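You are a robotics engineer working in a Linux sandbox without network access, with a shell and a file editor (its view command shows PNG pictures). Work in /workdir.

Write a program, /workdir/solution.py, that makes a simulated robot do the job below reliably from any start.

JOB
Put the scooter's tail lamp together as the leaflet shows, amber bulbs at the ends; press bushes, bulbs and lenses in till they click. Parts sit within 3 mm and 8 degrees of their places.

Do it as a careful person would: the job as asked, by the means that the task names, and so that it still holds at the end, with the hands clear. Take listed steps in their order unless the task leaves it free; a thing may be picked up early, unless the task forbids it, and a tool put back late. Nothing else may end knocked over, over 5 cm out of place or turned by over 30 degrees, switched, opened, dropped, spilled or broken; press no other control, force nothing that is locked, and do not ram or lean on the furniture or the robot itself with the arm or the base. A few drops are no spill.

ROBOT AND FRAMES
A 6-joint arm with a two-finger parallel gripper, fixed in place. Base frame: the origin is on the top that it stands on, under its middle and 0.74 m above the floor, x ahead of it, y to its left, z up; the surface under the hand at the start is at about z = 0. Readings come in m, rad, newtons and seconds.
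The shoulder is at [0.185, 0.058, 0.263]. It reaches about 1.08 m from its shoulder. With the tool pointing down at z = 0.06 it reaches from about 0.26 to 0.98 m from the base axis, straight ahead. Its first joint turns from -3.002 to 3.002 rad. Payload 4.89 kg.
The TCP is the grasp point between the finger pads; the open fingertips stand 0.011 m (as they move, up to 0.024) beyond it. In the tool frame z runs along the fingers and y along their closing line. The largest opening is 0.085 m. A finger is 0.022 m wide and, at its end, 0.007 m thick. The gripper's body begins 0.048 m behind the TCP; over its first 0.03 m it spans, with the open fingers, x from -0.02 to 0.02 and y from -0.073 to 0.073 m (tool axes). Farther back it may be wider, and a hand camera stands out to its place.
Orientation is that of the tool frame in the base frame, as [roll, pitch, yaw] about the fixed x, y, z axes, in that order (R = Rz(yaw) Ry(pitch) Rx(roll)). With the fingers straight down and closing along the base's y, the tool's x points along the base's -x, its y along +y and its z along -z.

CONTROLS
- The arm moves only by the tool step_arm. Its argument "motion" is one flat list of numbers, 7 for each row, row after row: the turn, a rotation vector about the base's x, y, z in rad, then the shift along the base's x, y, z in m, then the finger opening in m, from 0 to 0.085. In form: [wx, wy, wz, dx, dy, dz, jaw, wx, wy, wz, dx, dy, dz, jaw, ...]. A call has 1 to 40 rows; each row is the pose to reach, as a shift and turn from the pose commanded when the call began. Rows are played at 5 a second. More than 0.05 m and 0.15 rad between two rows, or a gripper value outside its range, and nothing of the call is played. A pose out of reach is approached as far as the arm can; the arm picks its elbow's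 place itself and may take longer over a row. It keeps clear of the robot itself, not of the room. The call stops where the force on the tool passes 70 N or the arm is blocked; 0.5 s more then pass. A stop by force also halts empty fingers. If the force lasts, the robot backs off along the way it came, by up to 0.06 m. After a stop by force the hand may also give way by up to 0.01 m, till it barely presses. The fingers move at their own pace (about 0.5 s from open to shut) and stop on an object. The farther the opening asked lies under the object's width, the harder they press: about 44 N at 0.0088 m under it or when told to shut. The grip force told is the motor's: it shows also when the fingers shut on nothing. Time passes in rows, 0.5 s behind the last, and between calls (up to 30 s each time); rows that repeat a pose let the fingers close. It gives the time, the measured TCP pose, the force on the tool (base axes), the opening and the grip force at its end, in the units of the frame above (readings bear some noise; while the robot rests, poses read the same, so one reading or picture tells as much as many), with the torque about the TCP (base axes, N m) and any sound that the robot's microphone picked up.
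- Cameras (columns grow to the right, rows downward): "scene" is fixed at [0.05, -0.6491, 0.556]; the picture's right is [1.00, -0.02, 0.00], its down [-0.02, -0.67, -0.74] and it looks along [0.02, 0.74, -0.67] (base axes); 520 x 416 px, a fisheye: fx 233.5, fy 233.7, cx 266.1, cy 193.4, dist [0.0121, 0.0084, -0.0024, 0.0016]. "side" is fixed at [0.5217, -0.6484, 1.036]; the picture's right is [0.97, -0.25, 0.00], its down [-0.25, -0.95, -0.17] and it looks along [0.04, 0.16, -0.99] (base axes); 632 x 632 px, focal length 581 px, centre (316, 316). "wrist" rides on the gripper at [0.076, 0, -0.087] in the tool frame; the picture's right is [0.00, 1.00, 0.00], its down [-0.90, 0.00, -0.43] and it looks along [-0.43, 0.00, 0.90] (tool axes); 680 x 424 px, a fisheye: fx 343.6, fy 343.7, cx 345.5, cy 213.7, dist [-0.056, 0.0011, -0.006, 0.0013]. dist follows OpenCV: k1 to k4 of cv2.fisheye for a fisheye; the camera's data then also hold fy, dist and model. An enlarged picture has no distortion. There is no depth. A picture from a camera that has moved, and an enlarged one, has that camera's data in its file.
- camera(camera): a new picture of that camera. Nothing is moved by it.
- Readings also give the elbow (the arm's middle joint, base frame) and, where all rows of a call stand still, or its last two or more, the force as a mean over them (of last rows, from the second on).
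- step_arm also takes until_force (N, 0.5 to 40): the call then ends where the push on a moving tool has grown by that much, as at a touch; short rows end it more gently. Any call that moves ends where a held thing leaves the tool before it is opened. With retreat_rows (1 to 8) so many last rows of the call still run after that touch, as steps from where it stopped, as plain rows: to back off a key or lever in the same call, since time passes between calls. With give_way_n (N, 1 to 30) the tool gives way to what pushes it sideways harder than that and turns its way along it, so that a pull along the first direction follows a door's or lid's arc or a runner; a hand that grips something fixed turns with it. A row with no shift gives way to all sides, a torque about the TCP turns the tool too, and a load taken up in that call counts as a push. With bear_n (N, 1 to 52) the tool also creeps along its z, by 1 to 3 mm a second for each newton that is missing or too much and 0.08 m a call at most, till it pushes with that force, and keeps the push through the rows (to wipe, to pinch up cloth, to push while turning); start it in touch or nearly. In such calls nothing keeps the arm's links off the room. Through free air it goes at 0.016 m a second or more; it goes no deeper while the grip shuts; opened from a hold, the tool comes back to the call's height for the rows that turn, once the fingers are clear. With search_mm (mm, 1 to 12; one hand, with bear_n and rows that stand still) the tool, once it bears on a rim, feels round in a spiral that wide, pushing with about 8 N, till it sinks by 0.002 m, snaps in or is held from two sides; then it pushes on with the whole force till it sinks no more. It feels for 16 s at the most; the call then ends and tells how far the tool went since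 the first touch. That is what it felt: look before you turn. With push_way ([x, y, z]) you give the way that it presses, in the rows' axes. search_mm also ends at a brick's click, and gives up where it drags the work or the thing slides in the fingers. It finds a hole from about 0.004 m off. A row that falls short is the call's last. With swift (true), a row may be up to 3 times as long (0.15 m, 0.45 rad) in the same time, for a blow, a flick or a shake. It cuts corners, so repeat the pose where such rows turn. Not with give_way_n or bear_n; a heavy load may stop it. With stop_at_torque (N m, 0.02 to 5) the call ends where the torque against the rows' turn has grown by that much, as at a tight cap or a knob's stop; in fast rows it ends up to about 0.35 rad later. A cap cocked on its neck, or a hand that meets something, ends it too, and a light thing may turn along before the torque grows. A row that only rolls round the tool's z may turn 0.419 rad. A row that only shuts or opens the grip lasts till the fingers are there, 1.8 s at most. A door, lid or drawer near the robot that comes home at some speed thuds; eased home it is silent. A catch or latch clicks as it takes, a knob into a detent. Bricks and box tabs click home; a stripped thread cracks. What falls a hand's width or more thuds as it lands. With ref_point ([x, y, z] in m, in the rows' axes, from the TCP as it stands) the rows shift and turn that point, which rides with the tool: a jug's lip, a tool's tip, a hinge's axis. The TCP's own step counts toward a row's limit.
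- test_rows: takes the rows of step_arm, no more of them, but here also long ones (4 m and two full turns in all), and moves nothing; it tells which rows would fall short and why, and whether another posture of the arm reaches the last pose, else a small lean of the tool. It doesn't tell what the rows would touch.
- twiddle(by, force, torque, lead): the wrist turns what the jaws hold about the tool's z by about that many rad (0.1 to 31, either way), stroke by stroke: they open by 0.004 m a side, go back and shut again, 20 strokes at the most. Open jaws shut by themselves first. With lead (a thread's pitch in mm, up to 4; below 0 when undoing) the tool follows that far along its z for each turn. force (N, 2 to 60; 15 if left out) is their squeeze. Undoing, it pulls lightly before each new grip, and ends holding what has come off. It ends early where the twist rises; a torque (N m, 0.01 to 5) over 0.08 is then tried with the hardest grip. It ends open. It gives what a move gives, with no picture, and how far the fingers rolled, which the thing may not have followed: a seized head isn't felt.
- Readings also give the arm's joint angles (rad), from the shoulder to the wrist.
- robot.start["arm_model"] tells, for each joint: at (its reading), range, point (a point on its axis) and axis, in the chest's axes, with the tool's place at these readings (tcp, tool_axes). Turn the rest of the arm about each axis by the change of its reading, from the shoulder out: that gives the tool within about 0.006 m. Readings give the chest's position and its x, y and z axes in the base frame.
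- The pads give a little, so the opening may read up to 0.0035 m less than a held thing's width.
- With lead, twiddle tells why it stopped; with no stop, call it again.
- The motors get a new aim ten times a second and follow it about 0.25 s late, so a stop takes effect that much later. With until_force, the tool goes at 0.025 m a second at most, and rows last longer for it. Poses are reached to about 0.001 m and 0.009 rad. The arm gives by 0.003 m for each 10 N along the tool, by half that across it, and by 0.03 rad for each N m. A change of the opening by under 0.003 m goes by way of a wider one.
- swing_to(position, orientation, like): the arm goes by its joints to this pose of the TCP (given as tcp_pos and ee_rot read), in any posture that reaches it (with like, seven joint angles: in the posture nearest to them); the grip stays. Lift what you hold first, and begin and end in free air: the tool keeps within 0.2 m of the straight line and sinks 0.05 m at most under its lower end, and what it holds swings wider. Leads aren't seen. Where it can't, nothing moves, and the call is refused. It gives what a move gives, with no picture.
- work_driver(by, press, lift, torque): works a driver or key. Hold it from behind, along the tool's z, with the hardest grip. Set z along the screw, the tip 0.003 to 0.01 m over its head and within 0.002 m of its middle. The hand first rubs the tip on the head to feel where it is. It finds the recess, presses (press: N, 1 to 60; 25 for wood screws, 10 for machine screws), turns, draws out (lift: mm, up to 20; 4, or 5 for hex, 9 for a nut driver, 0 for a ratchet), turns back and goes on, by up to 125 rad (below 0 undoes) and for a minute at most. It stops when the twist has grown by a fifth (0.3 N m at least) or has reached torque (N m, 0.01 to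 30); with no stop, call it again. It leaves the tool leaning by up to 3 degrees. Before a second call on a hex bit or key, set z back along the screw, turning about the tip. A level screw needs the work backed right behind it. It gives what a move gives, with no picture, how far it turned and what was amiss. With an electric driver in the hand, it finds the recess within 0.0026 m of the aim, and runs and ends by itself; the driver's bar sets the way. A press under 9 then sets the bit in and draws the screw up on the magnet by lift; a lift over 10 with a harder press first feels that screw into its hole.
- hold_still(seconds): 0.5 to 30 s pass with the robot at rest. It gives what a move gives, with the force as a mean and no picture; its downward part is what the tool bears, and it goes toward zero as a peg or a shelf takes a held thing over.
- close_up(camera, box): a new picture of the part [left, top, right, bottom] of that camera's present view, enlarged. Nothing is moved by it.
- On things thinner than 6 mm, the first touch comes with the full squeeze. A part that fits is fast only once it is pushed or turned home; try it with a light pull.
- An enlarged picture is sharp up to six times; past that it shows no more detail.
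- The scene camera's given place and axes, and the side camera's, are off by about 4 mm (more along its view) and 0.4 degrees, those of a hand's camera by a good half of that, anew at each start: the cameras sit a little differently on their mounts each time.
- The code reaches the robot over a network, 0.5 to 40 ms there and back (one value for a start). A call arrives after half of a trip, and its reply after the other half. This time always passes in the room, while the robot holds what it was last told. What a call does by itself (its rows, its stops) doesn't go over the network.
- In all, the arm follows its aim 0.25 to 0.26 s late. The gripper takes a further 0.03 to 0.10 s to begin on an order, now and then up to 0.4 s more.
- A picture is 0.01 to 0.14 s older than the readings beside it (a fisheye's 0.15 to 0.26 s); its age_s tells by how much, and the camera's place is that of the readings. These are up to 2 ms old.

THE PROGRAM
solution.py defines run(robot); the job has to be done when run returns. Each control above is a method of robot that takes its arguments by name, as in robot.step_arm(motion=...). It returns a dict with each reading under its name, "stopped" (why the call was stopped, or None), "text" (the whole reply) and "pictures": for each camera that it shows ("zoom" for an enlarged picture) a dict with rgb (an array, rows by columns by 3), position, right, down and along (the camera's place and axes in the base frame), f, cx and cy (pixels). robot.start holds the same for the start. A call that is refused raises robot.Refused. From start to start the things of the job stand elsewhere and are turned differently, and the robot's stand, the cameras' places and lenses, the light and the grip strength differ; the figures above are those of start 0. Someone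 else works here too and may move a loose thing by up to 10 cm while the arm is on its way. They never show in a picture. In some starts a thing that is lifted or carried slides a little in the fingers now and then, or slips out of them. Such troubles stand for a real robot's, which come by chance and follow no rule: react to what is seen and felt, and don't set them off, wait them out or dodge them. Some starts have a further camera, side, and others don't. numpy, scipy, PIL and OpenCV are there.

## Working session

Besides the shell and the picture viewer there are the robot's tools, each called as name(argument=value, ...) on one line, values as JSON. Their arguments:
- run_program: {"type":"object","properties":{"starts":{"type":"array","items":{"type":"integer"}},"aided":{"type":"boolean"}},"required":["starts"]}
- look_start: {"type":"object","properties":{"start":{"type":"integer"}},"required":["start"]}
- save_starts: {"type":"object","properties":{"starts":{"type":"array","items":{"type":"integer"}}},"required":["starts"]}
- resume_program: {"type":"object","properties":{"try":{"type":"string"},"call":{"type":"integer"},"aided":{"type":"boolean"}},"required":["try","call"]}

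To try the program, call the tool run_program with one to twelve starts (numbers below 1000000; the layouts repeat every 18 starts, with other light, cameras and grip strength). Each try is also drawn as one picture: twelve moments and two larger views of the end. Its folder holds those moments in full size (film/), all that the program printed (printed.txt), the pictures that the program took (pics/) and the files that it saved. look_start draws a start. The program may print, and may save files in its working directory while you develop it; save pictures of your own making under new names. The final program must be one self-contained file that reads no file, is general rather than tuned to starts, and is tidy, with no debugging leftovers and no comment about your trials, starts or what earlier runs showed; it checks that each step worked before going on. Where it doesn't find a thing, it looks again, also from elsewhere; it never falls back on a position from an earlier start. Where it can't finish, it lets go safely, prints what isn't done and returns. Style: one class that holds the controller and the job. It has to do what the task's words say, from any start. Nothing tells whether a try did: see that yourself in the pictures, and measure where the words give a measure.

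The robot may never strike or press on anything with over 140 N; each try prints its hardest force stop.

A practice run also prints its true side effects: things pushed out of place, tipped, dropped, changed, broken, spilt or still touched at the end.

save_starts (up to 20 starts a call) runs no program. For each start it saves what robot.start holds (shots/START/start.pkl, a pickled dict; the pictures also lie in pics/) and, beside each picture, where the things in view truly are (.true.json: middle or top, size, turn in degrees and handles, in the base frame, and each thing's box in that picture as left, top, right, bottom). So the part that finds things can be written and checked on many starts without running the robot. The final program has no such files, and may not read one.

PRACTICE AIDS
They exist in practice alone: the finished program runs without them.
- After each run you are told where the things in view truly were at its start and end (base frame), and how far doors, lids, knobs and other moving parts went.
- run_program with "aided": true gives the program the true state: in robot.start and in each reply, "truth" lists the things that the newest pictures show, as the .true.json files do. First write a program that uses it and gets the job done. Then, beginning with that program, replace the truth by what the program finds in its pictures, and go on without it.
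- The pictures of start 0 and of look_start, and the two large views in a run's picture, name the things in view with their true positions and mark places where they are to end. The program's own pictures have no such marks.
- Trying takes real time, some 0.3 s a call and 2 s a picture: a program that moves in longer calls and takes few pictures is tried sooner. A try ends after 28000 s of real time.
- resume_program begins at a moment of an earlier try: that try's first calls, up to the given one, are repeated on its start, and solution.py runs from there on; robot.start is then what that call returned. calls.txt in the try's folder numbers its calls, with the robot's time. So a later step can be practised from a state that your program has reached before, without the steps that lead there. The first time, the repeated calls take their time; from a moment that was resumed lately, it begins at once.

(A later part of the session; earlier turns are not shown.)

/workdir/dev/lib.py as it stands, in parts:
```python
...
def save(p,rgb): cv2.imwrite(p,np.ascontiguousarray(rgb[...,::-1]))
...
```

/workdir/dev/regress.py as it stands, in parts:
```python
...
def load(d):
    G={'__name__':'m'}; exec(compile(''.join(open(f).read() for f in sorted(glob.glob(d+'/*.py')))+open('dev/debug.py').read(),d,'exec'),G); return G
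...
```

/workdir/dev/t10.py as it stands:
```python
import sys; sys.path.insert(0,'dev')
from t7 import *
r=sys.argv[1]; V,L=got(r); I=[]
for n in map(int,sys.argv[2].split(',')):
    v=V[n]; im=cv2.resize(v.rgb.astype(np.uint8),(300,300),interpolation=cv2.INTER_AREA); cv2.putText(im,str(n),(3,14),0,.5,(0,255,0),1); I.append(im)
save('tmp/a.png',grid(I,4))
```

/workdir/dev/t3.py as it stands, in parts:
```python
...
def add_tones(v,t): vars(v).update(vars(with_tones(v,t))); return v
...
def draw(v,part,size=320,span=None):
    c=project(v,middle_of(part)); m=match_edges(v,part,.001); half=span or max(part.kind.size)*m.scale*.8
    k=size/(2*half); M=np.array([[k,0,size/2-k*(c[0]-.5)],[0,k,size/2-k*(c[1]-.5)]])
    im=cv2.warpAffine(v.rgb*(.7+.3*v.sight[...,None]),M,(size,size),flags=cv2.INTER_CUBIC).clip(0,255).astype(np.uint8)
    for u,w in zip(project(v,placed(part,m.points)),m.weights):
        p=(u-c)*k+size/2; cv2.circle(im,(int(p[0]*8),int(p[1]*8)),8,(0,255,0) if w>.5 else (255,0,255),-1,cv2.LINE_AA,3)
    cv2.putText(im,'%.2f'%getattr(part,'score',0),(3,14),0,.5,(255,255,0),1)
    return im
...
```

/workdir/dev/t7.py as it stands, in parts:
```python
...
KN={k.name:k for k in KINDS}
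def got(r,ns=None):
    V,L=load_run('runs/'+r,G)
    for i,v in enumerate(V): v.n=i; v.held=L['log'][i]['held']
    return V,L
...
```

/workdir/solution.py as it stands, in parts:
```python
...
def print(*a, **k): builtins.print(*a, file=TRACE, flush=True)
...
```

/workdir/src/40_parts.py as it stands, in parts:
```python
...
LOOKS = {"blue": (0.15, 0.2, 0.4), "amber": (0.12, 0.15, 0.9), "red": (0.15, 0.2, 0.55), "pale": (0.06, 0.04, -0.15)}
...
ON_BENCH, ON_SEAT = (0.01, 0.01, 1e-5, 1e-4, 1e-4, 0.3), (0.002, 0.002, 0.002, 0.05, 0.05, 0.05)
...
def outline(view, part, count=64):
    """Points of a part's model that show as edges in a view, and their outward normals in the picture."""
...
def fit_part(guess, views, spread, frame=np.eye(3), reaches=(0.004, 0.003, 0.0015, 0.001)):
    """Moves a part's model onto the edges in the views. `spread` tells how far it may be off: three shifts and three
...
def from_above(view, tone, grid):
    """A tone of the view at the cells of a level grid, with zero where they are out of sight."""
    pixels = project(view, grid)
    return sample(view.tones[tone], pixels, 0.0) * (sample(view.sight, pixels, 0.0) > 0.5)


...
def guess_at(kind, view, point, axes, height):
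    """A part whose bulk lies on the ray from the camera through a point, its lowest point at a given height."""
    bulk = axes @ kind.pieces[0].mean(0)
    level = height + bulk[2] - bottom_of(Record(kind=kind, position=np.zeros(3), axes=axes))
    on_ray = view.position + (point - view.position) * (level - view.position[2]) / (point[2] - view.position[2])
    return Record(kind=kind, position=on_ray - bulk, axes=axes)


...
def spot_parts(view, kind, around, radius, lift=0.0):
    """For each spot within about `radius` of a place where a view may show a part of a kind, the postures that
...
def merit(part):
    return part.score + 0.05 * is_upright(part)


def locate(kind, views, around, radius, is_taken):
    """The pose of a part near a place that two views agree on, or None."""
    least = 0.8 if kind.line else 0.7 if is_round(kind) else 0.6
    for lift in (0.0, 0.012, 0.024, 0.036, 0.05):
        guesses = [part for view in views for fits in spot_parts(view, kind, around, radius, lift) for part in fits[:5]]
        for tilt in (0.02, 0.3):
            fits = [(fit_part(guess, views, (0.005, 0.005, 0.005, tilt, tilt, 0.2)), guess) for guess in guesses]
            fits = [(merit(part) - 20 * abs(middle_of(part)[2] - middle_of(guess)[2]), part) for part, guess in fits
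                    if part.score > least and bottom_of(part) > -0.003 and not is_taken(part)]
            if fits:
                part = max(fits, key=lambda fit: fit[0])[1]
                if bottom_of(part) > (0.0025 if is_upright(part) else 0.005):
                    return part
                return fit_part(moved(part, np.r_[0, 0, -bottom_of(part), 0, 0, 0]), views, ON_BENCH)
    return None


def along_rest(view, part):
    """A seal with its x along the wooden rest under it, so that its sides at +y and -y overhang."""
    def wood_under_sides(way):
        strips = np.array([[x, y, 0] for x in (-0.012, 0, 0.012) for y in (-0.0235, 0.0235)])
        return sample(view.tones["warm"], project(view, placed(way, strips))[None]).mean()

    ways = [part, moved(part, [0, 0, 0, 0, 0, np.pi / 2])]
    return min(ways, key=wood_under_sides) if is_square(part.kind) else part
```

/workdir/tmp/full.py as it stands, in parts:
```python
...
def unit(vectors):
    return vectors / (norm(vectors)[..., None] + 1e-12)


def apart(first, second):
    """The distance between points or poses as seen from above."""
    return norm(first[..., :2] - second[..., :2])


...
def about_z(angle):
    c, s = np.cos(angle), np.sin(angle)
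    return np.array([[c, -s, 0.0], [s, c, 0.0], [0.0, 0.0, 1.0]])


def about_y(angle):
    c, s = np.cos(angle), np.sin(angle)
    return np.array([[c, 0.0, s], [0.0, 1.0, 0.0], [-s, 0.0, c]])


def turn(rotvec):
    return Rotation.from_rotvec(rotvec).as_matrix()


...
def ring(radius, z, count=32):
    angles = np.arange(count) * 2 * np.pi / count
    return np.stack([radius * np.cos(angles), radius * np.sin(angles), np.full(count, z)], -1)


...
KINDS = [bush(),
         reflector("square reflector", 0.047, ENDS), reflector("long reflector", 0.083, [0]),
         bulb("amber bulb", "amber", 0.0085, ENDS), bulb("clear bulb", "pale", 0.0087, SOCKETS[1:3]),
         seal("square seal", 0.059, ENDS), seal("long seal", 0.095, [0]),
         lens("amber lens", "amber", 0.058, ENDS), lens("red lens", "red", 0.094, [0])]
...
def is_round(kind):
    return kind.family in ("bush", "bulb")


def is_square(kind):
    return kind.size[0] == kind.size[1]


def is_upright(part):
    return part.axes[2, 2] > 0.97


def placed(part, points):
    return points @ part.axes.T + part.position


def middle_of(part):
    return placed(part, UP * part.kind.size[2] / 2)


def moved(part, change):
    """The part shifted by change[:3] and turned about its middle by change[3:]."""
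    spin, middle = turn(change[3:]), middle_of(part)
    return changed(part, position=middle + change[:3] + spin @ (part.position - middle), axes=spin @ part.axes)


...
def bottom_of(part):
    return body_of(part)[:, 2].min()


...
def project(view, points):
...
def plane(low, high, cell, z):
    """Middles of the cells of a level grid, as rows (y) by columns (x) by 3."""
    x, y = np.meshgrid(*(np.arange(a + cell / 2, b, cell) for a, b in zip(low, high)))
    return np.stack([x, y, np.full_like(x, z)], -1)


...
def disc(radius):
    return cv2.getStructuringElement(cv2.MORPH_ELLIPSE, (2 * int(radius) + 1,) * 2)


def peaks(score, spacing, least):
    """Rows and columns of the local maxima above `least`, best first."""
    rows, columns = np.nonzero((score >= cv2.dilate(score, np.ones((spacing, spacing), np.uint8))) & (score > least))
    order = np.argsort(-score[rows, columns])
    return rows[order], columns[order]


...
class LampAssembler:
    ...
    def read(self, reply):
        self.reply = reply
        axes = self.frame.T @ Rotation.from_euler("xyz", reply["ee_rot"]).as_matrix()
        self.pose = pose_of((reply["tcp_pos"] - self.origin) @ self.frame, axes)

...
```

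View /workdir/runs/038_start78/film.png

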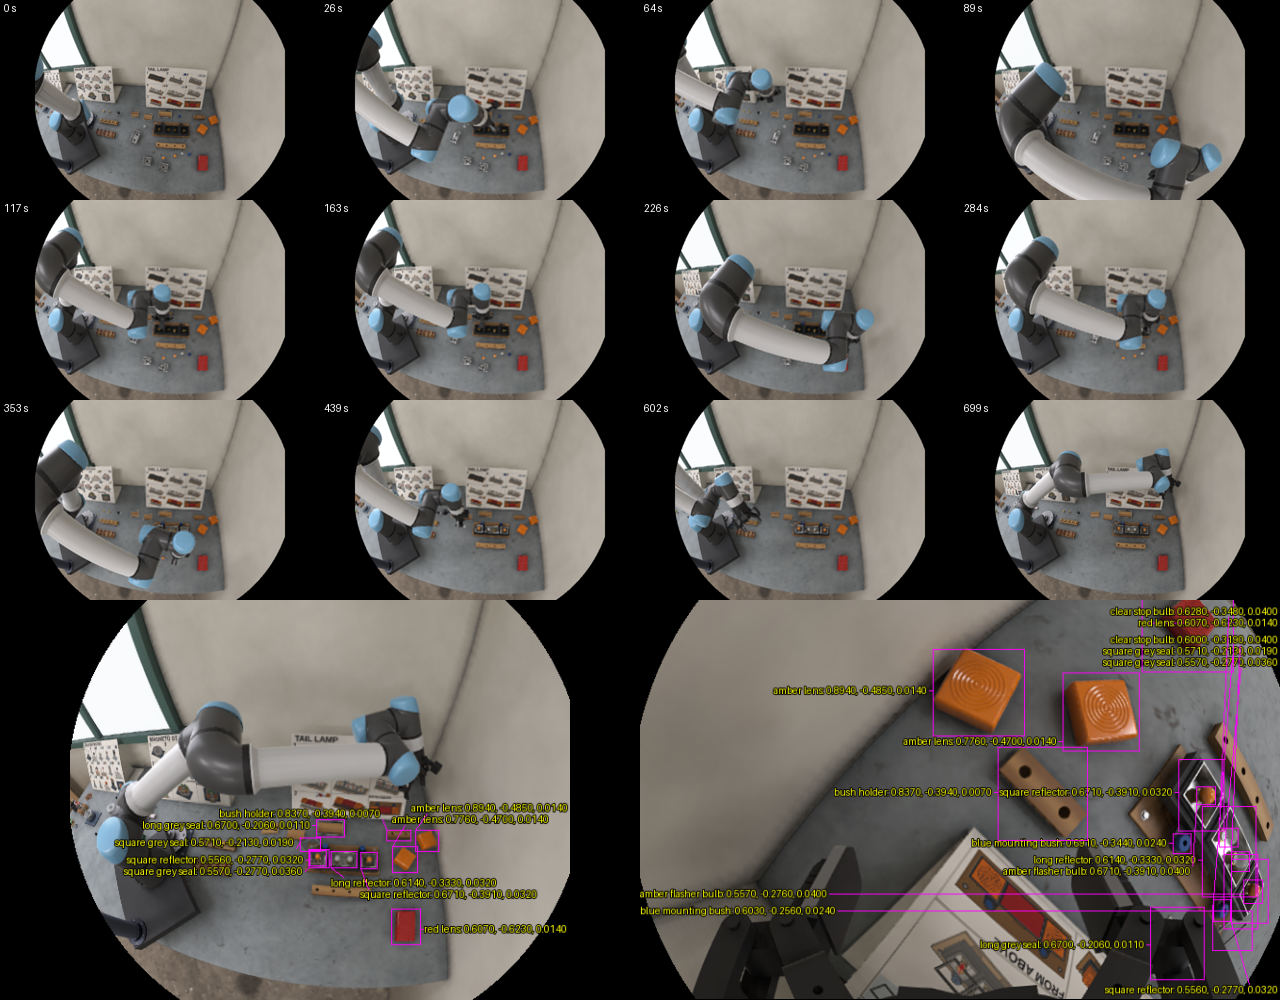

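```bash
cd /workdir; awk '/== square seal -0.081/{f=1} f' runs/038_start78/trace.txt | cut -c1-170 | head -24; echo; awk '/== square seal/{f=1} /== amber lens/{f=0} f' runs/038_start82/trace.txt | cut -c1-150 | head -60; OMP_NUM_THREADS=1 python3 dev/t10.py 038_start78 86,87,88,102,103,104
```

```text
== square seal -0.081 458.5
   (call 400)
   examined [75, 76] [-170.1   94.6   10.7] z [ 0. -0.  1.] [1.   0.97]  
  grasp [-0.17   0.095  0.026  6.237  0.     0.   ] 0.072 0.03
   pregrasp [77] [-170.3   94.7   10.7] z [0. 0. 1.] [0.97] moved [-0.2  0.2 -0. ] 
  grip [ 0.3 -0.7  0.3] 0.0591 7.9 held [ 0.3  0.  15.2]
     [481 s]  stopped in row 9: the held thing left the tool; the commande 0.0548
square seal: it slipped out of the fingers; trying again
   examined [78, 79] [-269.5  109.    10.5] z [0. 0. 1.] [1.   0.97]  
  grasp [-0.269  0.109  0.025  0.174  0.     0.   ] 0.072 0.01
   pregrasp [80] [-269.4  108.9   10.5] z [0. 0. 1.] [0.97] moved [ 0.1 -0.1  0. ] 
  grip [ 0.4 -0.3  0.5] 0.0593 8.4 held [ 0.2  0.  15.3]
   inhand 81 | 0.64 [ 0.8 -0.1 -0. ] [ 0. -0. -0.] | 0.65 [ 0.8 -0.1 -0.5] [ 0.1 -1.2 -0.1] 
  lowered to [0.3 0.8 6.1] [0.9, -1.5, 0.6]
  search 2 from [0.3 0.8 6.1] to [0.3 1.7 0.9] 6 [0.8, -0.1, 0.2] 0.0603 stopped in row 8: it sank and 
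   seat [82, 83] [-80.    0.6  39. ] z [0.12 0.   0.99] [0.98 0.94] moved [1.  0.6 3.5] 
  nudged [-2.5 -0.6 -0. ] [ -2.9  -0.7 -24.3] [-0.7, 0.5, 3.0]
   seat [84, 85] [-80.7  -0.1  36.6] z [0.03 0.01 1.  ] [0.98 0.97] moved [ 0.3 -0.1  1.1] 
== square seal 0.081 541.5
   (call 482)
   examined NONE [102, 103]
   examined NONE [102, 104]
   examined NONE [102, 105]
   examined NONE [106, 107]

== square seal -0.081 466.4
   (call 412)
   examined [86, 87] [-151.4  120.6   10.6] z [0.01 0.   1.  ] [0.99 0.97]  
  grasp [-0.151  0.121  0.025  6.181  0.     0.   ] 0.072 0.04
   pregrasp [88] [-151.1  120.6   10.6] z [-0.    0.01  1.  ] [0.97] moved [ 0.3  0.  -0. ] 
  grip [ 0.  0. -0.] 0.0593 15.7 held [-0.   0.  14.8]
   inhand 89 | 0.63 [ 1.  -0.1  0. ] [ 0. -0. -0.] | 0.68 [ 1.  -0.2 -0.3] [ 0.1 -0.9 -0.1] 
  lowered to [0.7 0.2 6.2] [-0.3, -0.1, 0.3]
  search 2 from [0.7 0.2 6.2] to [0.4 0.  3.6] 6 [0.0, 0.8, 0.0] 0.0593 stopped in row 8: it sank and 
   seat [90, 91] [-79.6  -0.2  38.9] z [ 0.11 -0.    0.99] [0.99 0.82] moved [ 1.4 -0.2  3.4] 
   seat [90, 92] [-79.6  -0.   39.2] z [0.1  0.01 0.99] [0.99 0.92] moved [ 1.4 -0.   3.7] 
  nudged [-2.9 -0.1 -0. ] [ -3.4  -0.7 -23.1] [0.3, 0.5, 2.8]
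   seat [93, 94] [-81.5   0.1  35.9] z [0.02 0.01 1.  ] [0.99 0.96] moved [-0.5  0.1  0.4] 
== square seal 0.081 530.0
   (call 470)
   examined [95, 96] [-320.1   48.6   10.5] z [0. 0. 1.] [1.   0.99]  
  grasp [-0.32   0.049  0.025 -0.016  0.     0.   ] 0.072 0.03
   pregrasp [97] [-319.7   48.9   10.5] z [0. 0. 1.] [0.97] moved [0.4 0.3 0. ] 
  grip [-0.7  0.4 -0.7] 0.0591 16.0 held [-0.8  0.  14.1]
   inhand 98 | 0.68 [ 0.  -0.1  0. ] [ 0. -0. -0.] | 0.79 [ 1.6 -0.3 -1. ] [ 0.2 -1.2 -0.3] 
  lowered to [ 0.9 -0.1  4.1] [-1.0, 0.1, -0.3]
   seat [99, 100] [81.4 -0.4 37.2] z [-0.04 -0.04  1.  ] [0.93 0.88] moved [ 0.4 -0.4  1.7] 
  nudged [ 0.8  1.4 -0. ] [  1.3   1.  -20. ] [-0.6, 0.5, 2.6]
   seat [101, 102] [81.   0.3 36.7] z [-0.05  0.    1.  ] [0.96 0.89] moved [-0.   0.3  1.2] 
  nudged [ 1.5 -0.4 -0. ] [  0.3   0.2 -19.2] [-0.5, 1.6, 3.4]
   seat [103, 104] [81.2 -0.1 36.8] z [-0.05  0.    1.  ] [0.94 0.91] moved [ 0.2 -0.1  1.3] 
  nudged [ 1.3  0.  -0. ] [  1.8  -0.6 -19. ] [-0.6, 0.4, 2.2]
   seat [105, 106] [81.3 -0.  36.7] z [-0.05  0.01  1.  ] [0.91 0.91] moved [ 0.3 -0.   1.2] 
  nudged [ 1.2 -0.1 -0. ] [  0.4  -0.1 -19.1] [0.8, 0.4, 2.4]
   seat [107, 108] [80.9  0.  37.7] z [-0.04 -0.01  1.  ] [0.98 0.89] moved [-0.1  0.   2.2] 
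  nudged [ 1.6  0.1 -0. ] [  2.3   1.2 -19.7] [-0.5, -0.1, 2.6]
   examined [109, 110] [80.9 -0.1 36.1] z [0.08 0.01 1.  ] [0.94 0.83]  
square seal: there is no way to grip or move it; trying again
   seat [111, 112] [81.  -0.3 36.9] z [-0.05  0.    1.  ] [0.97 0.89] moved [ 0.  -0.3  1.4] 
  nudged [ 1.5  0.2 -0. ] [  2.    0.6 -18.9] [-0.4, 1.6, 3.3]
   seat [113, 114] [81.2 -0.2 37.1] z [-0.05 -0.    1.  ] [0.95 0.86] moved [ 0.2 -0.2  1.6] 
  nudged [ 1.3  0.2 -0. ] [  0.7   0.2 -19.2] [-1.0, 0.2, 2.8]
   seat [115, 116] [81.3  0.3 37.3] z [-0.05  0.    1.  ] [0.97 0.92] moved [0.3 0.3 1.8] 
  nudged [ 1.2 -0.4 -0. ] [  1.7  -0.1 -19.3] [-0.5, 0.7, 1.6]
   seat [117, 118] [81.3  0.  37.2] z [-0.05  0.    1.  ] [0.97 0.9 ] moved [0.3 0.  1.7] 
  nudged [ 1.2 -0.1 -0. ] [  1.2   0.  -19.5] [-0.6, 0.7, 2.8]
   seat [119, 120] [81.2  0.2 37.1] z [-0.05  0.    1.  ] [0.94 0.91] moved [0.2 0.2 1.6] 
  nudged [ 1.3 -0.3 -0. ] [  0.9   0.3 -19. ] [1.2, 0.6, 2.6]
   examined NONE [121, 122]
   examined [121, 123] [81.3  0.2 36.2] z [ 0. -0.  1.] [0.99 0.98]  
== long seal 0 751.3
   (call 685)
   examined [124, 125] [-49.9 129.4  10.7] z [0. 0. 1.] [0.99 0.99]  
  grasp [-0.05   0.129  0.026  0.06   0.     0.   ] 0.072 0.14
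   pregrasp [126] [-49.7 129.5  10.7] z [0. 0. 1.] [0.94] moved [ 0.2  0.1 -0. ] 
  grip [-0.3 -0.3  1.3] 0.0591 16.0 held [-0.2  0.  16.2]
   inhand 127 | 0.94 [ 0.4 -0.1 -0. ] [0. 0. 0.] | 0.95 [ 0.6 -0.1 -0. ] [0.  0.7 0. ] 
  lowered to [-0.  -0.4  6.3] [-0.2, -1.6, 0.4]
  search 2 from [-0.  -0.4  6.3] to [-0.4  0.3  2.1] 6 [-0.4, 0.6, 0.8] 0.0591 stopped in row 8: it sank and 
   seat [128, 129] [ 0.1  0.4 36.3] z [0.01 0.   1.  ] [0.99 0.98] moved [0.1 0.4 0.8] 
```

View /workdir/tmp/a.png

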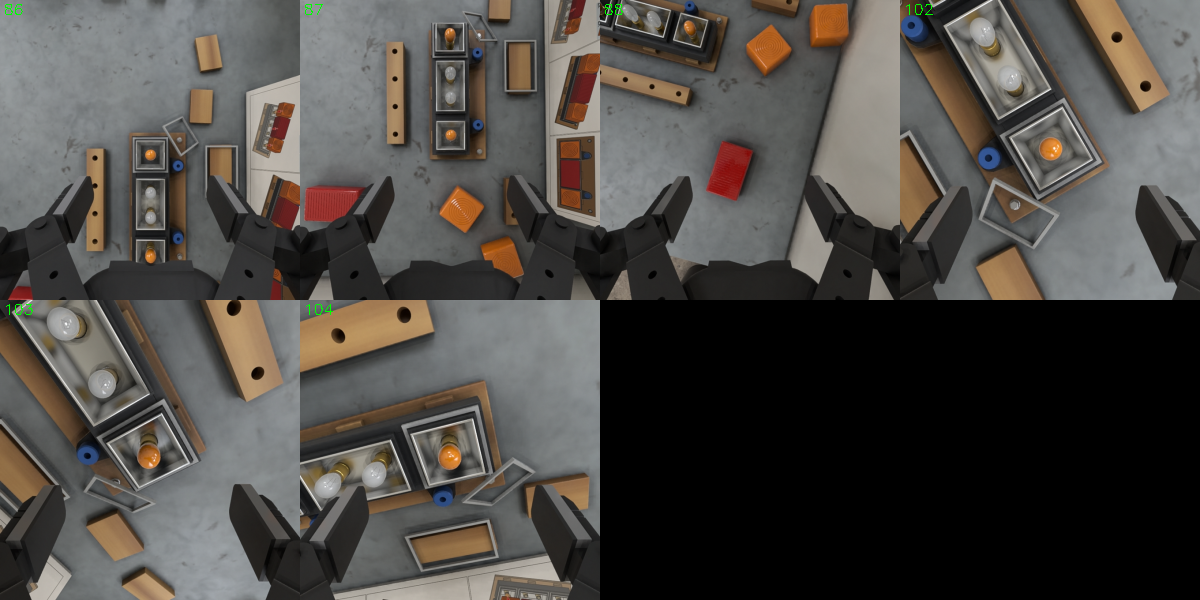

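```bash
cd /workdir; for d in runs/02[4-8]_* runs/03[268]_*; do [ -f $d/trace.txt ] && grep -q DROPPED $d/trace.txt && continue; [ -f $d/trace.txt ] && awk -v d=${d##*/} '/^ *grip/{g=$0} /slipped out/{print d, $1, $2; f=1; next} f&&/examined|seat/{print "      ", substr($0,1,100); f=0}' $d/trace.txt; done; ls -d runs/02[4-8]_* runs/03[268]_* | wc -l
for d in runs/02[78]_* runs/03[268]_*; do [ -f $d/trace.txt ] && awk -v d=${d##*/} '/^==/{k=$2" "$3} /^ *seat/{print d, k, $0}' $d/trace.txt; done | grep seal | python3 -c "
import sys,re,numpy as np
R=[]
for l in sys.stdin:
    b=re.findall(r'\[([^\]]*)\]',l); sc=[float(x) for x in b[3].split()]; mv=[float(x) for x in b[4].split()]; z=[float(x) for x in b[2].split()]
    L=95 if 'long' in l else 59
    R.append((round(mv[2]+abs(z[0])*L/2+abs(z[1])*29.5,1),mv[2],round(np.hypot(*mv[:2]),1),min(sc),l.split()[1][0]))
print([r for r in sorted(R) if r[0]>2.0])"
```

```text
025_start3 blue bush:
          seat [42, 43] [60.7 47.7 27. ] z [-0.09  0.    1.  ] [0.23 0.04] moved [-1.3  0.7  3. ] err [-41.
028_start37 long reflector:
          examined [59, 60] [-264.   -11.9   12.1] z [ 0. -0.  1.] [0.99 0.96]  
028_start37 long reflector:
          seat [63, 64] [ 4.2  0.5 39.5] z [ 0.01 -0.    1.  ] [0.52 0.57] moved [4.2 0.5 7.5] 
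032_start57 square reflector:
          examined [40, 41] [-281.9 -161.4   12.1] z [ 0. -0.  1.] [0.98 0.97]  
032_start60 square reflector:
          examined [42, 43] [-134.2 -210.7   12.1] z [ 0. -0.  1.] [0.99 0.99]  
032_start64 square reflector:
          seat [57, 58] [81.  -0.  32.1] z [0.01 0.   1.  ] [0.99 1.  ] moved [ 0.  -0.   0.1] 
036_start67 long reflector:
          examined [61, 62] [-188.2  -72.4   12. ] z [0. 0. 1.] [0.98 0.97]  
038_start78 square seal:
          examined [78, 79] [-269.5  109.    10.5] z [0. 0. 1.] [1.   0.97]  
038_start84 blue bush:
          seat [30, 31] [-60.9  48.1  27. ] z [0.06 0.06 1.  ] [0.25 0.05] moved [1.1 1.1 3. ] 
57
[(2.3, 1.1, np.float64(0.3), 0.97, 's'), (2.4, 1.2, np.float64(0.1), 0.96, 's'), (2.4, 1.4, np.float64(0.6), 0.96, 'l'), (2.7, 1.2, np.float64(0.3), 0.89, 's'), (2.8, 1.3, np.float64(0.2), 0.91, 's'), (2.8, 1.3, np.float64(1.4), 0.82, 's'), (2.9, 1.4, np.float64(0.3), 0.89, 's'), (3.0, 1.2, np.float64(0.3), 0.91, 's'), (3.0, 1.8, np.float64(0.8), 0.81, 's'), (3.1, 1.6, np.float64(0.3), 0.86, 's'), (3.1, 1.6, np.float64(0.3), 0.91, 's'), (3.2, 1.7, np.float64(0.3), 0.9, 's'), (3.3, 1.8, np.float64(0.4), 0.92, 's'), (3.7, 2.2, np.float64(0.1), 0.89, 's'), (4.1, 1.7, np.float64(0.6), 0.88, 's'), (4.8, 2.1, np.float64(0.8), 0.64, 's'), (5.7, 3.3, np.float64(2.3), 0.96, 'l'), (6.1, 3.4, np.float64(2.5), 0.96, 's'), (6.2, 3.3, np.float64(1.5), 0.97, 'l'), (6.2, 3.5, np.float64(1.2), 0.94, 's'), (6.3, 3.4, np.float64(0.9), 0.79, 's'), (6.3, 3.6, np.float64(1.3), 0.95, 's'), (6.3, 3.6, np.float64(1.9), 0.99, 's'), (6.5, 3.8, np.float64(1.6), 0.96, 's'), (6.6, 3.4, np.float64(1.4), 0.82, 's'), (6.7, 3.7, np.float64(1.3), 0.98, 's'), (6.9, 3.7, np.float64(1.4), 0.92, 's'), (7.0, 3.5, np.float64(1.2), 0.94, 's'), (7.3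, 3.5, np.float64(1.1), 0.97, 'l'), (7.3, 3.5, np.float64(1.8), 0.96, 'l'), (7.5, 3.7, np.float64(0.8), 0.88, 's'), (9.4, 5.3, np.float64(2.7), 0.94, 's'), (10.6, 5.6, np.float64(3.8), 0.96, 's')]
```

```bash
cd /workdir; cat dev/data.py; python3 - <<'E'
import pickle
L=pickle.load(open('runs/025_start3/log.pkl','rb'))
for l in L['log'][30:31]:
    print(l['picture']); 
    for t in l['truth'][:3]: print(t)
E
python3 -c "
from PIL import Image; import glob
f=sorted(glob.glob('/workdir/runs/038_start78/pics/*png')); print(len(f),[Image.open(x).size for x in f[100:104]])"; cat dev/t10.py
```

```text
import sys,glob,pickle,json; sys.path.insert(0,'dev')
from lib import save,grid
import numpy as np,cv2
def source(*names):
    g={}
    exec(compile(''.join(open(f'src/{n}').read() for n in names),'src','exec'),g); return g
def load_run(path,G,recal=None):
    """views in the lamp frame, with tag and truth"""
    L=pickle.load(open(path+'/log.pkl','rb'))
    F=sorted((f for f in glob.glob(path+'/pics/*.png') if '/000_' not in f),key=lambda f:int(f.split('/')[-1].split('_')[0]))
    if 'tint' in L: F=[path+'/pics/000_wrist.png']+F
    middle,yaw,err=recal or (L['middle'],L['yaw'],L['error']); R=G['about_z'](yaw); V=[]
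    for f,e in zip(F,L['log']):
        p=e['picture']; u,_,vt=np.linalg.svd(np.array([p['right'],p['down'],p['along']]))
        v=G['Record'](rgb=cv2.imread(f)[...,::-1].astype(np.float32),position=(p['position']-middle)@R,axes=u@vt@R,f=np.array([p['f'],p.get('fy',p['f'])]),centre=np.array([p['cx'],p['cy']]),dist=p.get('dist'))
        v=G['remounted'](v,err); v.tag=e['tag']; v.file=f
        v.tcp=(np.array(e['tcp'])-middle)@R; v.tool=R.T@G['Rotation'].from_euler('xyz',e['rot']).as_matrix(); v.opening=e['jaw']
        v.truth=[dict(t,p=(np.array(t['centre'])-middle)@R,a=np.radians(t.get('yaw',0))-yaw) for t in e['truth'] or []]
        V.append(v)
    return V,L
{'position': array([ 0.6464, -0.1632,  0.3091]), 'right': array([ 1.e+00,  5.e-03, -7.e-04]), 'down': array([ 5.e-03, -1.e+00,  5.e-04]), 'along': array([-7.e-04, -5.e-04, -1.e+00]), 'f': 366.1, 'cx': 342.9, 'cy': 344.1, 'age_s': 0.197}
{'name': 'square reflector', 'centre': [0.504, -0.141, 0.012], 'size': [0.047, 0.047, 0.024], 'yaw': -148.0, 'tilt': 0, 'foot_top_z': [0.0, 0.024]}
{'name': 'square grey seal', 'centre': [0.439, -0.084, 0.011], 'size': [0.059, 0.059, 0.003], 'yaw': -77.0, 'tilt': 0, 'foot_top_z': [0.009, 0.012]}
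{'name': 'long reflector', 'centre': [0.441, -0.209, 0.012], 'size': [0.083, 0.047, 0.024], 'yaw': 46.0, 'tilt': 0, 'foot_top_z': [0.0, 0.024]}
132 [(680, 680), (680, 680), (680, 680), (680, 680)]
import sys; sys.path.insert(0,'dev')
from t7 import *
r=sys.argv[1]; V,L=got(r); I=[]
for n in map(int,sys.argv[2].split(',')):
    v=V[n]; im=cv2.resize(v.rgb.astype(np.uint8),(300,300),interpolation=cv2.INTER_AREA); cv2.putText(im,str(n),(3,14),0,.5,(0,255,0),1); I.append(im)
save('tmp/a.png',grid(I,4))
```

```bash
cd /workdir; python3 - <<'E'
p='src/40_parts.py'; s=open(p).read()
def rep(a,b):
    global s
    assert s.count(a)==1,(s.count(a),a)
    s=s.replace(a,b)
a=s.index('def locate('); b=s.index('def along_rest(')
s=s[:a]+'''def edge_maps(image, kind, count):
    """For each of `count` outward directions, how distinctly (0 to 1) a millimetre image shows a part's edge nearby."""
    rows, columns = np.mgrid[-8:9, -8:9]
    maps = []
    for x, y, _ in ring(1, 0, count):
        across, along = columns * x + rows * y, rows * x - columns * y
        bands = [np.exp(-((across - offset) / 0.8) ** 2) * (abs(along) < 6) for offset in (-2.7, -1.2, 0, 1.2, 2.7)]
        bands = [band / band.sum() for band in bands]
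        kernel = bands[2] - (bands[0] + bands[4]) / 2 if kind.line else bands[1] - bands[3]
        contrast = cv2.dilate(cv2.filter2D(image, -1, kernel), disc(1))
        maps.append(np.clip(contrast / LOOKS[kind.look][0] / 1.5, 0, 1))
    return maps


def spot_leaning(view, kind, around, radius, lift):
    """Guesses at an oblong part that leans on something near a place, its bottom `lift` over the bench."""
    middle, margin = np.r_[around[:2], lift + 0.02], round(kind.size[0] * 1000)
    grid = plane(middle[:2] - radius - margin / 1000, middle[:2] + radius + margin / 1000, 0.001, middle[2])
    overhead = Record(position=view.position, axes=np.diag([1, 1, -1]), f=1000 * (view.position - middle)[2], dist=None,
                      centre=1000 * (view.position - middle)[:2])
    maps = edge_maps(from_above(view, kind.look, grid), kind, 24)
    spins = np.arange(4 if is_square(kind) else 8) * np.pi / 8
    slants = [about_z(azimuth) @ about_y(tilt) @ about_z(spin)
              for azimuth in np.arange(36) * np.pi / 18 for tilt in (0.3, 0.6, 0.85, 1.1) for spin in spins]
    size = len(grid) - 2 * margin
    best, choice = np.zeros((size, size), np.float32), np.zeros((size, size), int)
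    for number, axes in enumerate(slants):
        guess = guess_at(kind, view, middle, axes, lift)
        points, normals = outline(overhead, guess, 24)
        cells = np.round(project(overhead, placed(guess, points))).astype(int).clip(-margin, margin) + margin
        ways = np.round(np.arctan2(normals[:, 1], normals[:, 0]) / (2 * np.pi) * len(maps)).astype(int)
        score = sum(maps[way][row:row + size, column:column + size] for way, (column, row) in zip(ways, cells)) / 24
        choice[score > best] = number
        best = np.maximum(best, score)
    guesses = []
    for row, column in list(zip(*peaks(best, 5, 0.55)))[:8]:
        point = grid[row + margin, column + margin]
        swing = turn(np.cross(unit(middle - view.position), unit(point - view.position)))
        guesses.append(guess_at(kind, view, point, swing @ slants[choice[row, column]], lift))
        guesses[-1].rough = best[row, column]  #D
    return guesses


def best_fit(guesses, views, tilt, is_taken):
    """Of the guesses that two views bear out once they are fitted, the best one, or None."""
    fits = []
    for guess in guesses:
        part = fit_part(guess, views, (0.005, 0.005, 0.005, tilt, tilt, 0.2))
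        least = 0.8 if part.kind.line else 0.7 if is_round(part.kind) else 0.6
        if part.score > least and bottom_of(part) > -0.003 and not is_taken(part):
            fits.append((merit(part) - 20 * abs(middle_of(part)[2] - middle_of(guess)[2]), part))
    return max(fits, key=lambda fit: fit[0], default=(0, None))[1]


def locate_resting(kind, views, around, radius, is_taken):
    """The pose of a part near a place that rests much as it would on the bench, or None."""
    for lift in (0.0, 0.012, 0.024, 0.036, 0.05):
        guesses = [part for view in views for fits in spot_parts(view, kind, around, radius, lift) for part in fits[:5]]
        part = best_fit(guesses, views, 0.02, is_taken) or best_fit(guesses, views, 0.3, is_taken)
        if part and bottom_of(part) < (0.0025 if is_upright(part) else 0.005) and (is_round(kind) or part.axes[2, 2] > 0.995):
            return fit_part(moved(part, np.r_[0, 0, -bottom_of(part), 0, 0, 0]), views, ON_BENCH)
        if part:
            return part
    return None


def locate(kind, views, around, radius, is_taken):
    """The pose of a part near a place that two views agree on, or None."""
    found = [locate_resting(kind, views, around, radius, is_taken)]
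    for lift in () if is_round(kind) else (0.0, 0.018, 0.036):
        if not any(part and part.score > 0.87 for part in found):
            found.append(best_fit(spot_leaning(views[0], kind, around, radius, lift), views, 0.3, is_taken))
    return max(filter(None, found), key=merit, default=None)


'''+s[b:]
open(p,'w').write(s)
E
cat > dev/t30.py <<'E'
import sys,time; sys.path.insert(0,'dev')
from t7 import *
V,L=got('038_start78'); k=KN['square seal']; I=[]
true=(np.array([0.571,-0.213,0.019])-L['middle'])@about_z(L['yaw']); print('true',true*1e3)
vs=[add_tones(V[n],L['tint']) for n in (102,103,104,105)]
around=np.array([-.09,.03,.02])
for lift in (0,.018):
  t=time.time(); gs=spot_leaning(vs[0],k,around,.06,lift); print(time.time()-t)
  for g in gs:
    fs=[fit_part(g,[vs[0],v],(0.005, 0.005, 0.005, .3,.3, 0.2)) for v in vs[1:]]
    print(round(g.rough,2),middle_of(g)*1e3,g.axes[:,2],'|',middle_of(fs[1])*1e3,fs[1].axes[:,2],np.array([f.scores for f in fs]).ravel())
for v in vs[1:]:
    t=time.time(); p=locate(k,[vs[0],v],around,.06,lambda p:apart(middle_of(p),np.array([-.081,0]))<.012); print(time.time()-t,p and (middle_of(p)*1e3,p.axes,p.scores))
    if p: I=[draw(v,p,300) for v in vs]
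if I: save('tmp/a.png',grid(I,4))
E
OMP_NUM_THREADS=1 python3 dev/t30.py
```

```text
true [-115.02   55.3    18.37]
0.21653294563293457
1.0 [-78.33  -0.76  15.72] [-0.05 -0.43  0.9 ] | [-79.03  -1.06  15.53] [-0.01 -0.38  0.93] [0.72 0.21 0.69 0.06 0.67 0.45]
1.0 [-78.33  -1.78  15.6 ] [-0.05 -0.43  0.9 ] | [-77.53  -1.03  11.71] [-0.11 -0.33  0.94] [0.72 0.21 0.7  0.05 0.68 0.45]
1.0 [-78.33   0.26  15.85] [-0.05 -0.44  0.9 ] | [-78.76  -1.12  15.13] [ 0.08 -0.38  0.92] [0.74 0.22 0.74 0.06 0.72 0.44]
1.0 [-80.83   1.45  11.52] [-0.32  0.03  0.95] | [-81.6    1.4   12.47] [-0.37  0.13  0.92] [0.59 0.53 0.73 0.12 0.78 0.28]
1.0 [-80.74   1.45   9.14] [0.23 0.03 0.97] | [-81.01  -0.62  -0.26] [ 0.   -0.06  1.  ] [0.79 0.16 0.95 0.02 0.73 0.53]
1.0 [-82.1   -0.15  18.86] [-0.22  0.36  0.91] | [-80.84  -0.41  18.44] [-0.11  0.36  0.93] [0.54 0.32 0.32 0.51 0.7  0.36]
1.0 [-81.87   1.45  11.39] [-0.31  0.03  0.95] | [-82.13   1.25  12.51] [-0.32  0.2   0.92] [0.59 0.53 0.63 0.17 0.78 0.29]
1.0 [-80.5   -1.69  20.96] [0.52 0.13 0.84] | [-79.89  -1.7   24.11] [0.47 0.09 0.88] [0.73 0.2  0.68 0.32 0.69 0.55]
0.2066974639892578
1.0 [-80.15  -3.59  24.55] [-0.05 -0.12  0.99] | [-78.99  -3.01  19.21] [-0.02 -0.1   0.99] [0.65 0.33 0.86 0.03 0.68 0.57]
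1.0 [-79.35  -1.33  34.14] [-0.05  0.45  0.89] | [-80.88  -1.45  37.99] [0.05 0.46 0.89] [0.62 0.27 0.68 0.49 0.68 0.47]
1.0 [-78.6   -0.69  27.43] [0.22 0.06 0.97] | [-77.65  -0.58  30.79] [0.33 0.1  0.94] [0.64 0.48 0.73 0.28 0.79 0.65]
1.0 [-82.84   0.37  27.87] [0.24 0.05 0.97] | [-82.02   0.89  32.13] [ 0.22 -0.06  0.97] [0.66 0.58 0.5  0.67 0.67 0.62]
1.0 [-79.53   0.52  25.91] [ 0.17 -0.04  0.98] | [-80.68   2.07  28.97] [ 0.17 -0.05  0.98] [0.31 0.4  0.24 0.63 0.35 0.42]
1.0 [-83.95  -0.66  29.9 ] [-0.31  0.05  0.95] | [-84.15  -0.05  31.06] [-0.35  0.    0.94] [0.65 0.61 0.64 0.32 0.69 0.36]
1.0 [-84.99  -0.66  29.76] [-0.3   0.05  0.95] | [-84.14  -0.03  30.94] [-0.35  0.    0.94] [0.47 0.77 0.64 0.32 0.7  0.35]
1.0 [-81.09  -0.37  27.24] [-0.15 -0.12  0.98] | [-81.07  -0.07  35.94] [-0.01  0.    1.  ] [0.98 0.82 0.98 0.95 0.99 0.97]
1.3962984085083008 None
1.6195802688598633 None
1.5524671077728271 None
```

```bash
cd /workdir; python3 - <<'E'
p='src/40_parts.py'; s=open(p).read()
def rep(a,b):
    global s
    assert s.count(a)==1,(s.count(a),a)
    s=s.replace(a,b)
a=s.index('def edge_maps('); b=s.index('def along_rest(')
s=s[:a]+'''def edge_maps(image, kind, count):
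    """For each of `count` outward directions, how distinctly (0 to 1) a millimetre image shows a part's edge nearby."""
    rows, columns = np.mgrid[-8:9, -8:9]
    maps = []
    for x, y, _ in ring(1, 0, count):
        across, along = columns * x + rows * y, rows * x - columns * y
        bands = [np.exp(-((across - offset) / 0.8) ** 2) * (abs(along) < 6) for offset in (-2.7, -1.2, 0, 1.2, 2.7)]
        bands = [band / band.sum() for band in bands]
        kernel = bands[2] - (bands[0] + bands[4]) / 2 if kind.line else bands[1] - bands[3]
        contrast = cv2.dilate(cv2.filter2D(image, -1, kernel), disc(1))
        maps.append(np.tanh(np.maximum(contrast, 0) / LOOKS[kind.look][0] / 1.5))
    return np.array(maps)


def spot_leaning(view, kind, around, radius, lift, seated):
    """Guesses at an oblong part that leans on something near a place, its bottom `lift` over the bench."""
    middle, margin = np.r_[around[:2], lift + 0.02], round(kind.size[0] * 1000)
    grid = plane(middle[:2] - radius - margin / 1000, middle[:2] + radius + margin / 1000, 0.001, middle[2])
    offset = 1000 * (view.position - middle)
    overhead = Record(position=view.position, axes=np.diag([1, 1, -1]), f=offset[2], centre=offset[:2], dist=None)
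    unexplained = np.ones(grid.shape[:2], np.uint8)
    for part in seated:
        cells = np.int32(project(overhead, placed(part, part.kind.pieces[0])) + len(grid) / 2)
        cv2.polylines(unexplained, [cv2.convexHull(cells)], True, int(part.kind.look != kind.look), 5)
    maps = edge_maps(from_above(view, kind.look, grid), kind, 24) * unexplained
    size, found = len(grid) - 2 * margin, []
    spins = np.arange(4 if is_square(kind) else 8) * np.pi / 8
    for azimuth, tilt, spin in itertools.product(np.arange(36) * np.pi / 18, (0.3, 0.6, 0.85, 1.1), spins):
        guess = guess_at(kind, view, middle, about_z(azimuth) @ about_y(tilt) @ about_z(spin), lift)
        points, normals = outline(overhead, guess, 24)
        cells = np.round(project(overhead, placed(guess, points))).astype(int).clip(-margin, margin) + margin
        ways = np.round(np.arctan2(normals[:, 1], normals[:, 0]) / (2 * np.pi) * len(maps)).astype(int)
        score = sum(maps[way, row:row + size, column:column + size] for way, (column, row) in zip(ways, cells)) / 24
        found.append((score.max(), grid[margin:, margin:][divmod(score.argmax(), size)], guess.axes))
    guesses = []
    for score, point, axes in sorted(found, key=lambda match: -match[0])[:150]:
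        swing = turn(np.cross(unit(middle - view.position), unit(point - view.position)))
        guess = guess_at(kind, view, point, swing @ axes, lift)
        guess.rough = score  #D
        if score > 0.5 and not any(apart(guess.position, other.position) < 0.006
                                   and guess.axes[:, 2] @ other.axes[:, 2] > 0.96 for other in guesses):
            guesses.append(guess)
    return guesses[:10]


def is_among(part, others):
    return any(other.kind is part.kind and apart(middle_of(part), middle_of(other)) < 0.012 for other in others)


def best_fit(guesses, views, tilt, seated):
    """Of the guesses that two views bear out once they are fitted, the best one, or None."""
    fits = []
    for guess in guesses:
        part = fit_part(guess, views, (0.005, 0.005, 0.005, tilt, tilt, 0.2))
        least = 0.8 if part.kind.line else 0.7 if is_round(part.kind) else 0.6
        if part.score > least and bottom_of(part) > -0.003 and not is_among(part, seated):
            fits.append((merit(part) - 20 * abs(middle_of(part)[2] - middle_of(guess)[2]), part))
    return max(fits, key=lambda fit: fit[0], default=(0, None))[1]


def locate_resting(kind, views, around, radius, seated):
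    """The pose of a part near a place that rests much as it would on the bare bench, or None."""
    for lift in (0.0, 0.012, 0.024, 0.036, 0.05):
        guesses = [part for view in views for fits in spot_parts(view, kind, around, radius, lift) for part in fits[:5]]
        part = best_fit(guesses, views, 0.02, seated) or best_fit(guesses, views, 0.3, seated)
        if part and bottom_of(part) < (0.0025 if is_upright(part) else 0.005):
            return fit_part(moved(part, np.r_[0, 0, -bottom_of(part), 0, 0, 0]), views, ON_BENCH)
        if part:
            return part
    return None


def locate(kind, views, around, radius, seated):
    """The pose of a loose part near a place that two views agree on, or None."""
    found = [locate_resting(kind, views, around, radius, seated)]
    for lift in () if is_round(kind) else (0.0, 0.018, 0.036):
        if not any(part and part.score > 0.87 for part in found):
            found.append(best_fit(spot_leaning(views[0], kind, around, radius, lift, seated), views, 0.3, seated))
    return max(filter(None, found), key=merit, default=None)


'''+s[b:]
open(p,'w').write(s)
E
cat > dev/t30.py <<'E'
import sys,time; sys.path.insert(0,'dev')
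from t7 import *
V,L=got('038_start78'); k=KN['square seal']; I=[]
true=(np.array([0.571,-0.213,0.019])-L['middle'])@about_z(L['yaw']); print('true',true*1e3)
vs=[add_tones(V[n],L['tint']) for n in (102,103,104,105)]
seated=[Record(kind=q,position=np.array(s),axes=np.eye(3)) for q in KINDS for s in q.seats][:10]
around=np.array([-.09,.03,.02])
for lift in (0,):
  t=time.time(); gs=spot_leaning(vs[0],k,around,.06,lift,seated); print(time.time()-t)
  for g in gs:
    fs=[fit_part(g,[vs[0],v],(0.005, 0.005, 0.005, .3,.3, 0.2)) for v in vs[1:]]
    print(round(g.rough,2),middle_of(g)*1e3,g.axes[:,2],'|',middle_of(fs[1])*1e3,fs[1].axes[:,2],np.array([f.scores for f in fs]).ravel())
for v in vs[1:]:
    t=time.time(); p=locate(k,[vs[0],v],around,.06,seated); print(time.time()-t,p and (middle_of(p)*1e3,p.axes,p.scores))
    if p: I=[draw(v,p,300) for v in vs]
if I: save('tmp/a.png',grid(I,4))
E
OMP_NUM_THREADS=1 python3 dev/t30.py
```

```text
true [-115.02   55.3    18.37]
0.2276291847229004
0.99 [-115.59   54.84   21.01] [-0.3   0.56  0.78] | [-115.58   54.75   19.59] [-0.32  0.53  0.79] [0.94 0.84 0.94 0.89 0.92 0.97]
0.83 [-113.88   52.31   29.73] [ 0.5  -0.81  0.31] | [-113.27   51.83   30.49] [ 0.59 -0.77  0.26] [0.68 0.12 0.68 0.04 0.67 0.05]
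0.79 [-118.82   59.92   14.57] [-0.17  0.37  0.91] | [-115.69   55.03   19.03] [-0.32  0.53  0.79] [0.92 0.81 0.94 0.88 0.92 0.96]
0.69 [-111.73   47.41   26.38] [-0.4   0.72  0.57] | [-113.48   51.14   22.1 ] [-0.39  0.62  0.69] [0.53 0.13 0.6  0.17 0.61 0.61]
0.68 [-120.8    60.44   18.16] [-0.41  0.06  0.91] | [-119.03   60.42   20.91] [-0.29  0.23  0.93] [0.5  0.1  0.57 0.21 0.58 0.24]
0.66 [-121.59   64.95    5.88] [-0.02  0.11  0.99] | [-120.05   63.81    8.45] [-0.08  0.3   0.95] [0.41 0.14 0.5  0.19 0.54 0.16]
0.66 [-123.58   66.06   11.08] [-0.14 -0.2   0.97] | [-122.17   66.84   11.51] [ 0.01 -0.13  0.99] [0.44 0.13 0.48 0.05 0.42 0.07]
0.65 [-115.28   50.11   26.03] [-0.56  0.29  0.77] | [-114.43   50.43   27.17] [-0.49  0.37  0.79] [0.95 0.81 0.44 0.09 0.92 0.98]
0.63 [-113.24   48.24   37.01] [ 0.73 -0.6   0.31] | [-112.05   50.38   35.55] [ 0.63 -0.73  0.25] [0.66 0.12 0.64 0.1  0.42 0.08]
0.61 [-115.     63.41   28.87] [-0.49 -0.6   0.64] | [-116.15   63.57   27.92] [-0.44 -0.64  0.63] [0.54 0.08 0.31 0.11 0.3  0.26]
1.6015031337738037 (array([-115.83,   54.63,   19.29]), array([[-0.41, -0.85, -0.32],
       [ 0.67, -0.52,  0.53],
       [-0.62,  0.01,  0.79]]), [np.float64(0.9372470746076345), np.float64(0.8358865604711287)])
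0.9543383121490479 (array([-115.58,   54.75,   19.59]), array([[-0.41, -0.85, -0.32],
       [ 0.67, -0.52,  0.53],
       [-0.62,  0.  ,  0.79]]), [np.float64(0.9437085935872734), np.float64(0.8857981445161894)])
0.9690203666687012 (array([-115.81,   54.95,   20.02]), array([[-0.41, -0.86, -0.31],
       [ 0.67, -0.52,  0.53],
       [-0.61,  0.01,  0.79]]), [np.float64(0.9202830124717059), np.float64(0.9650738896295478)])
```

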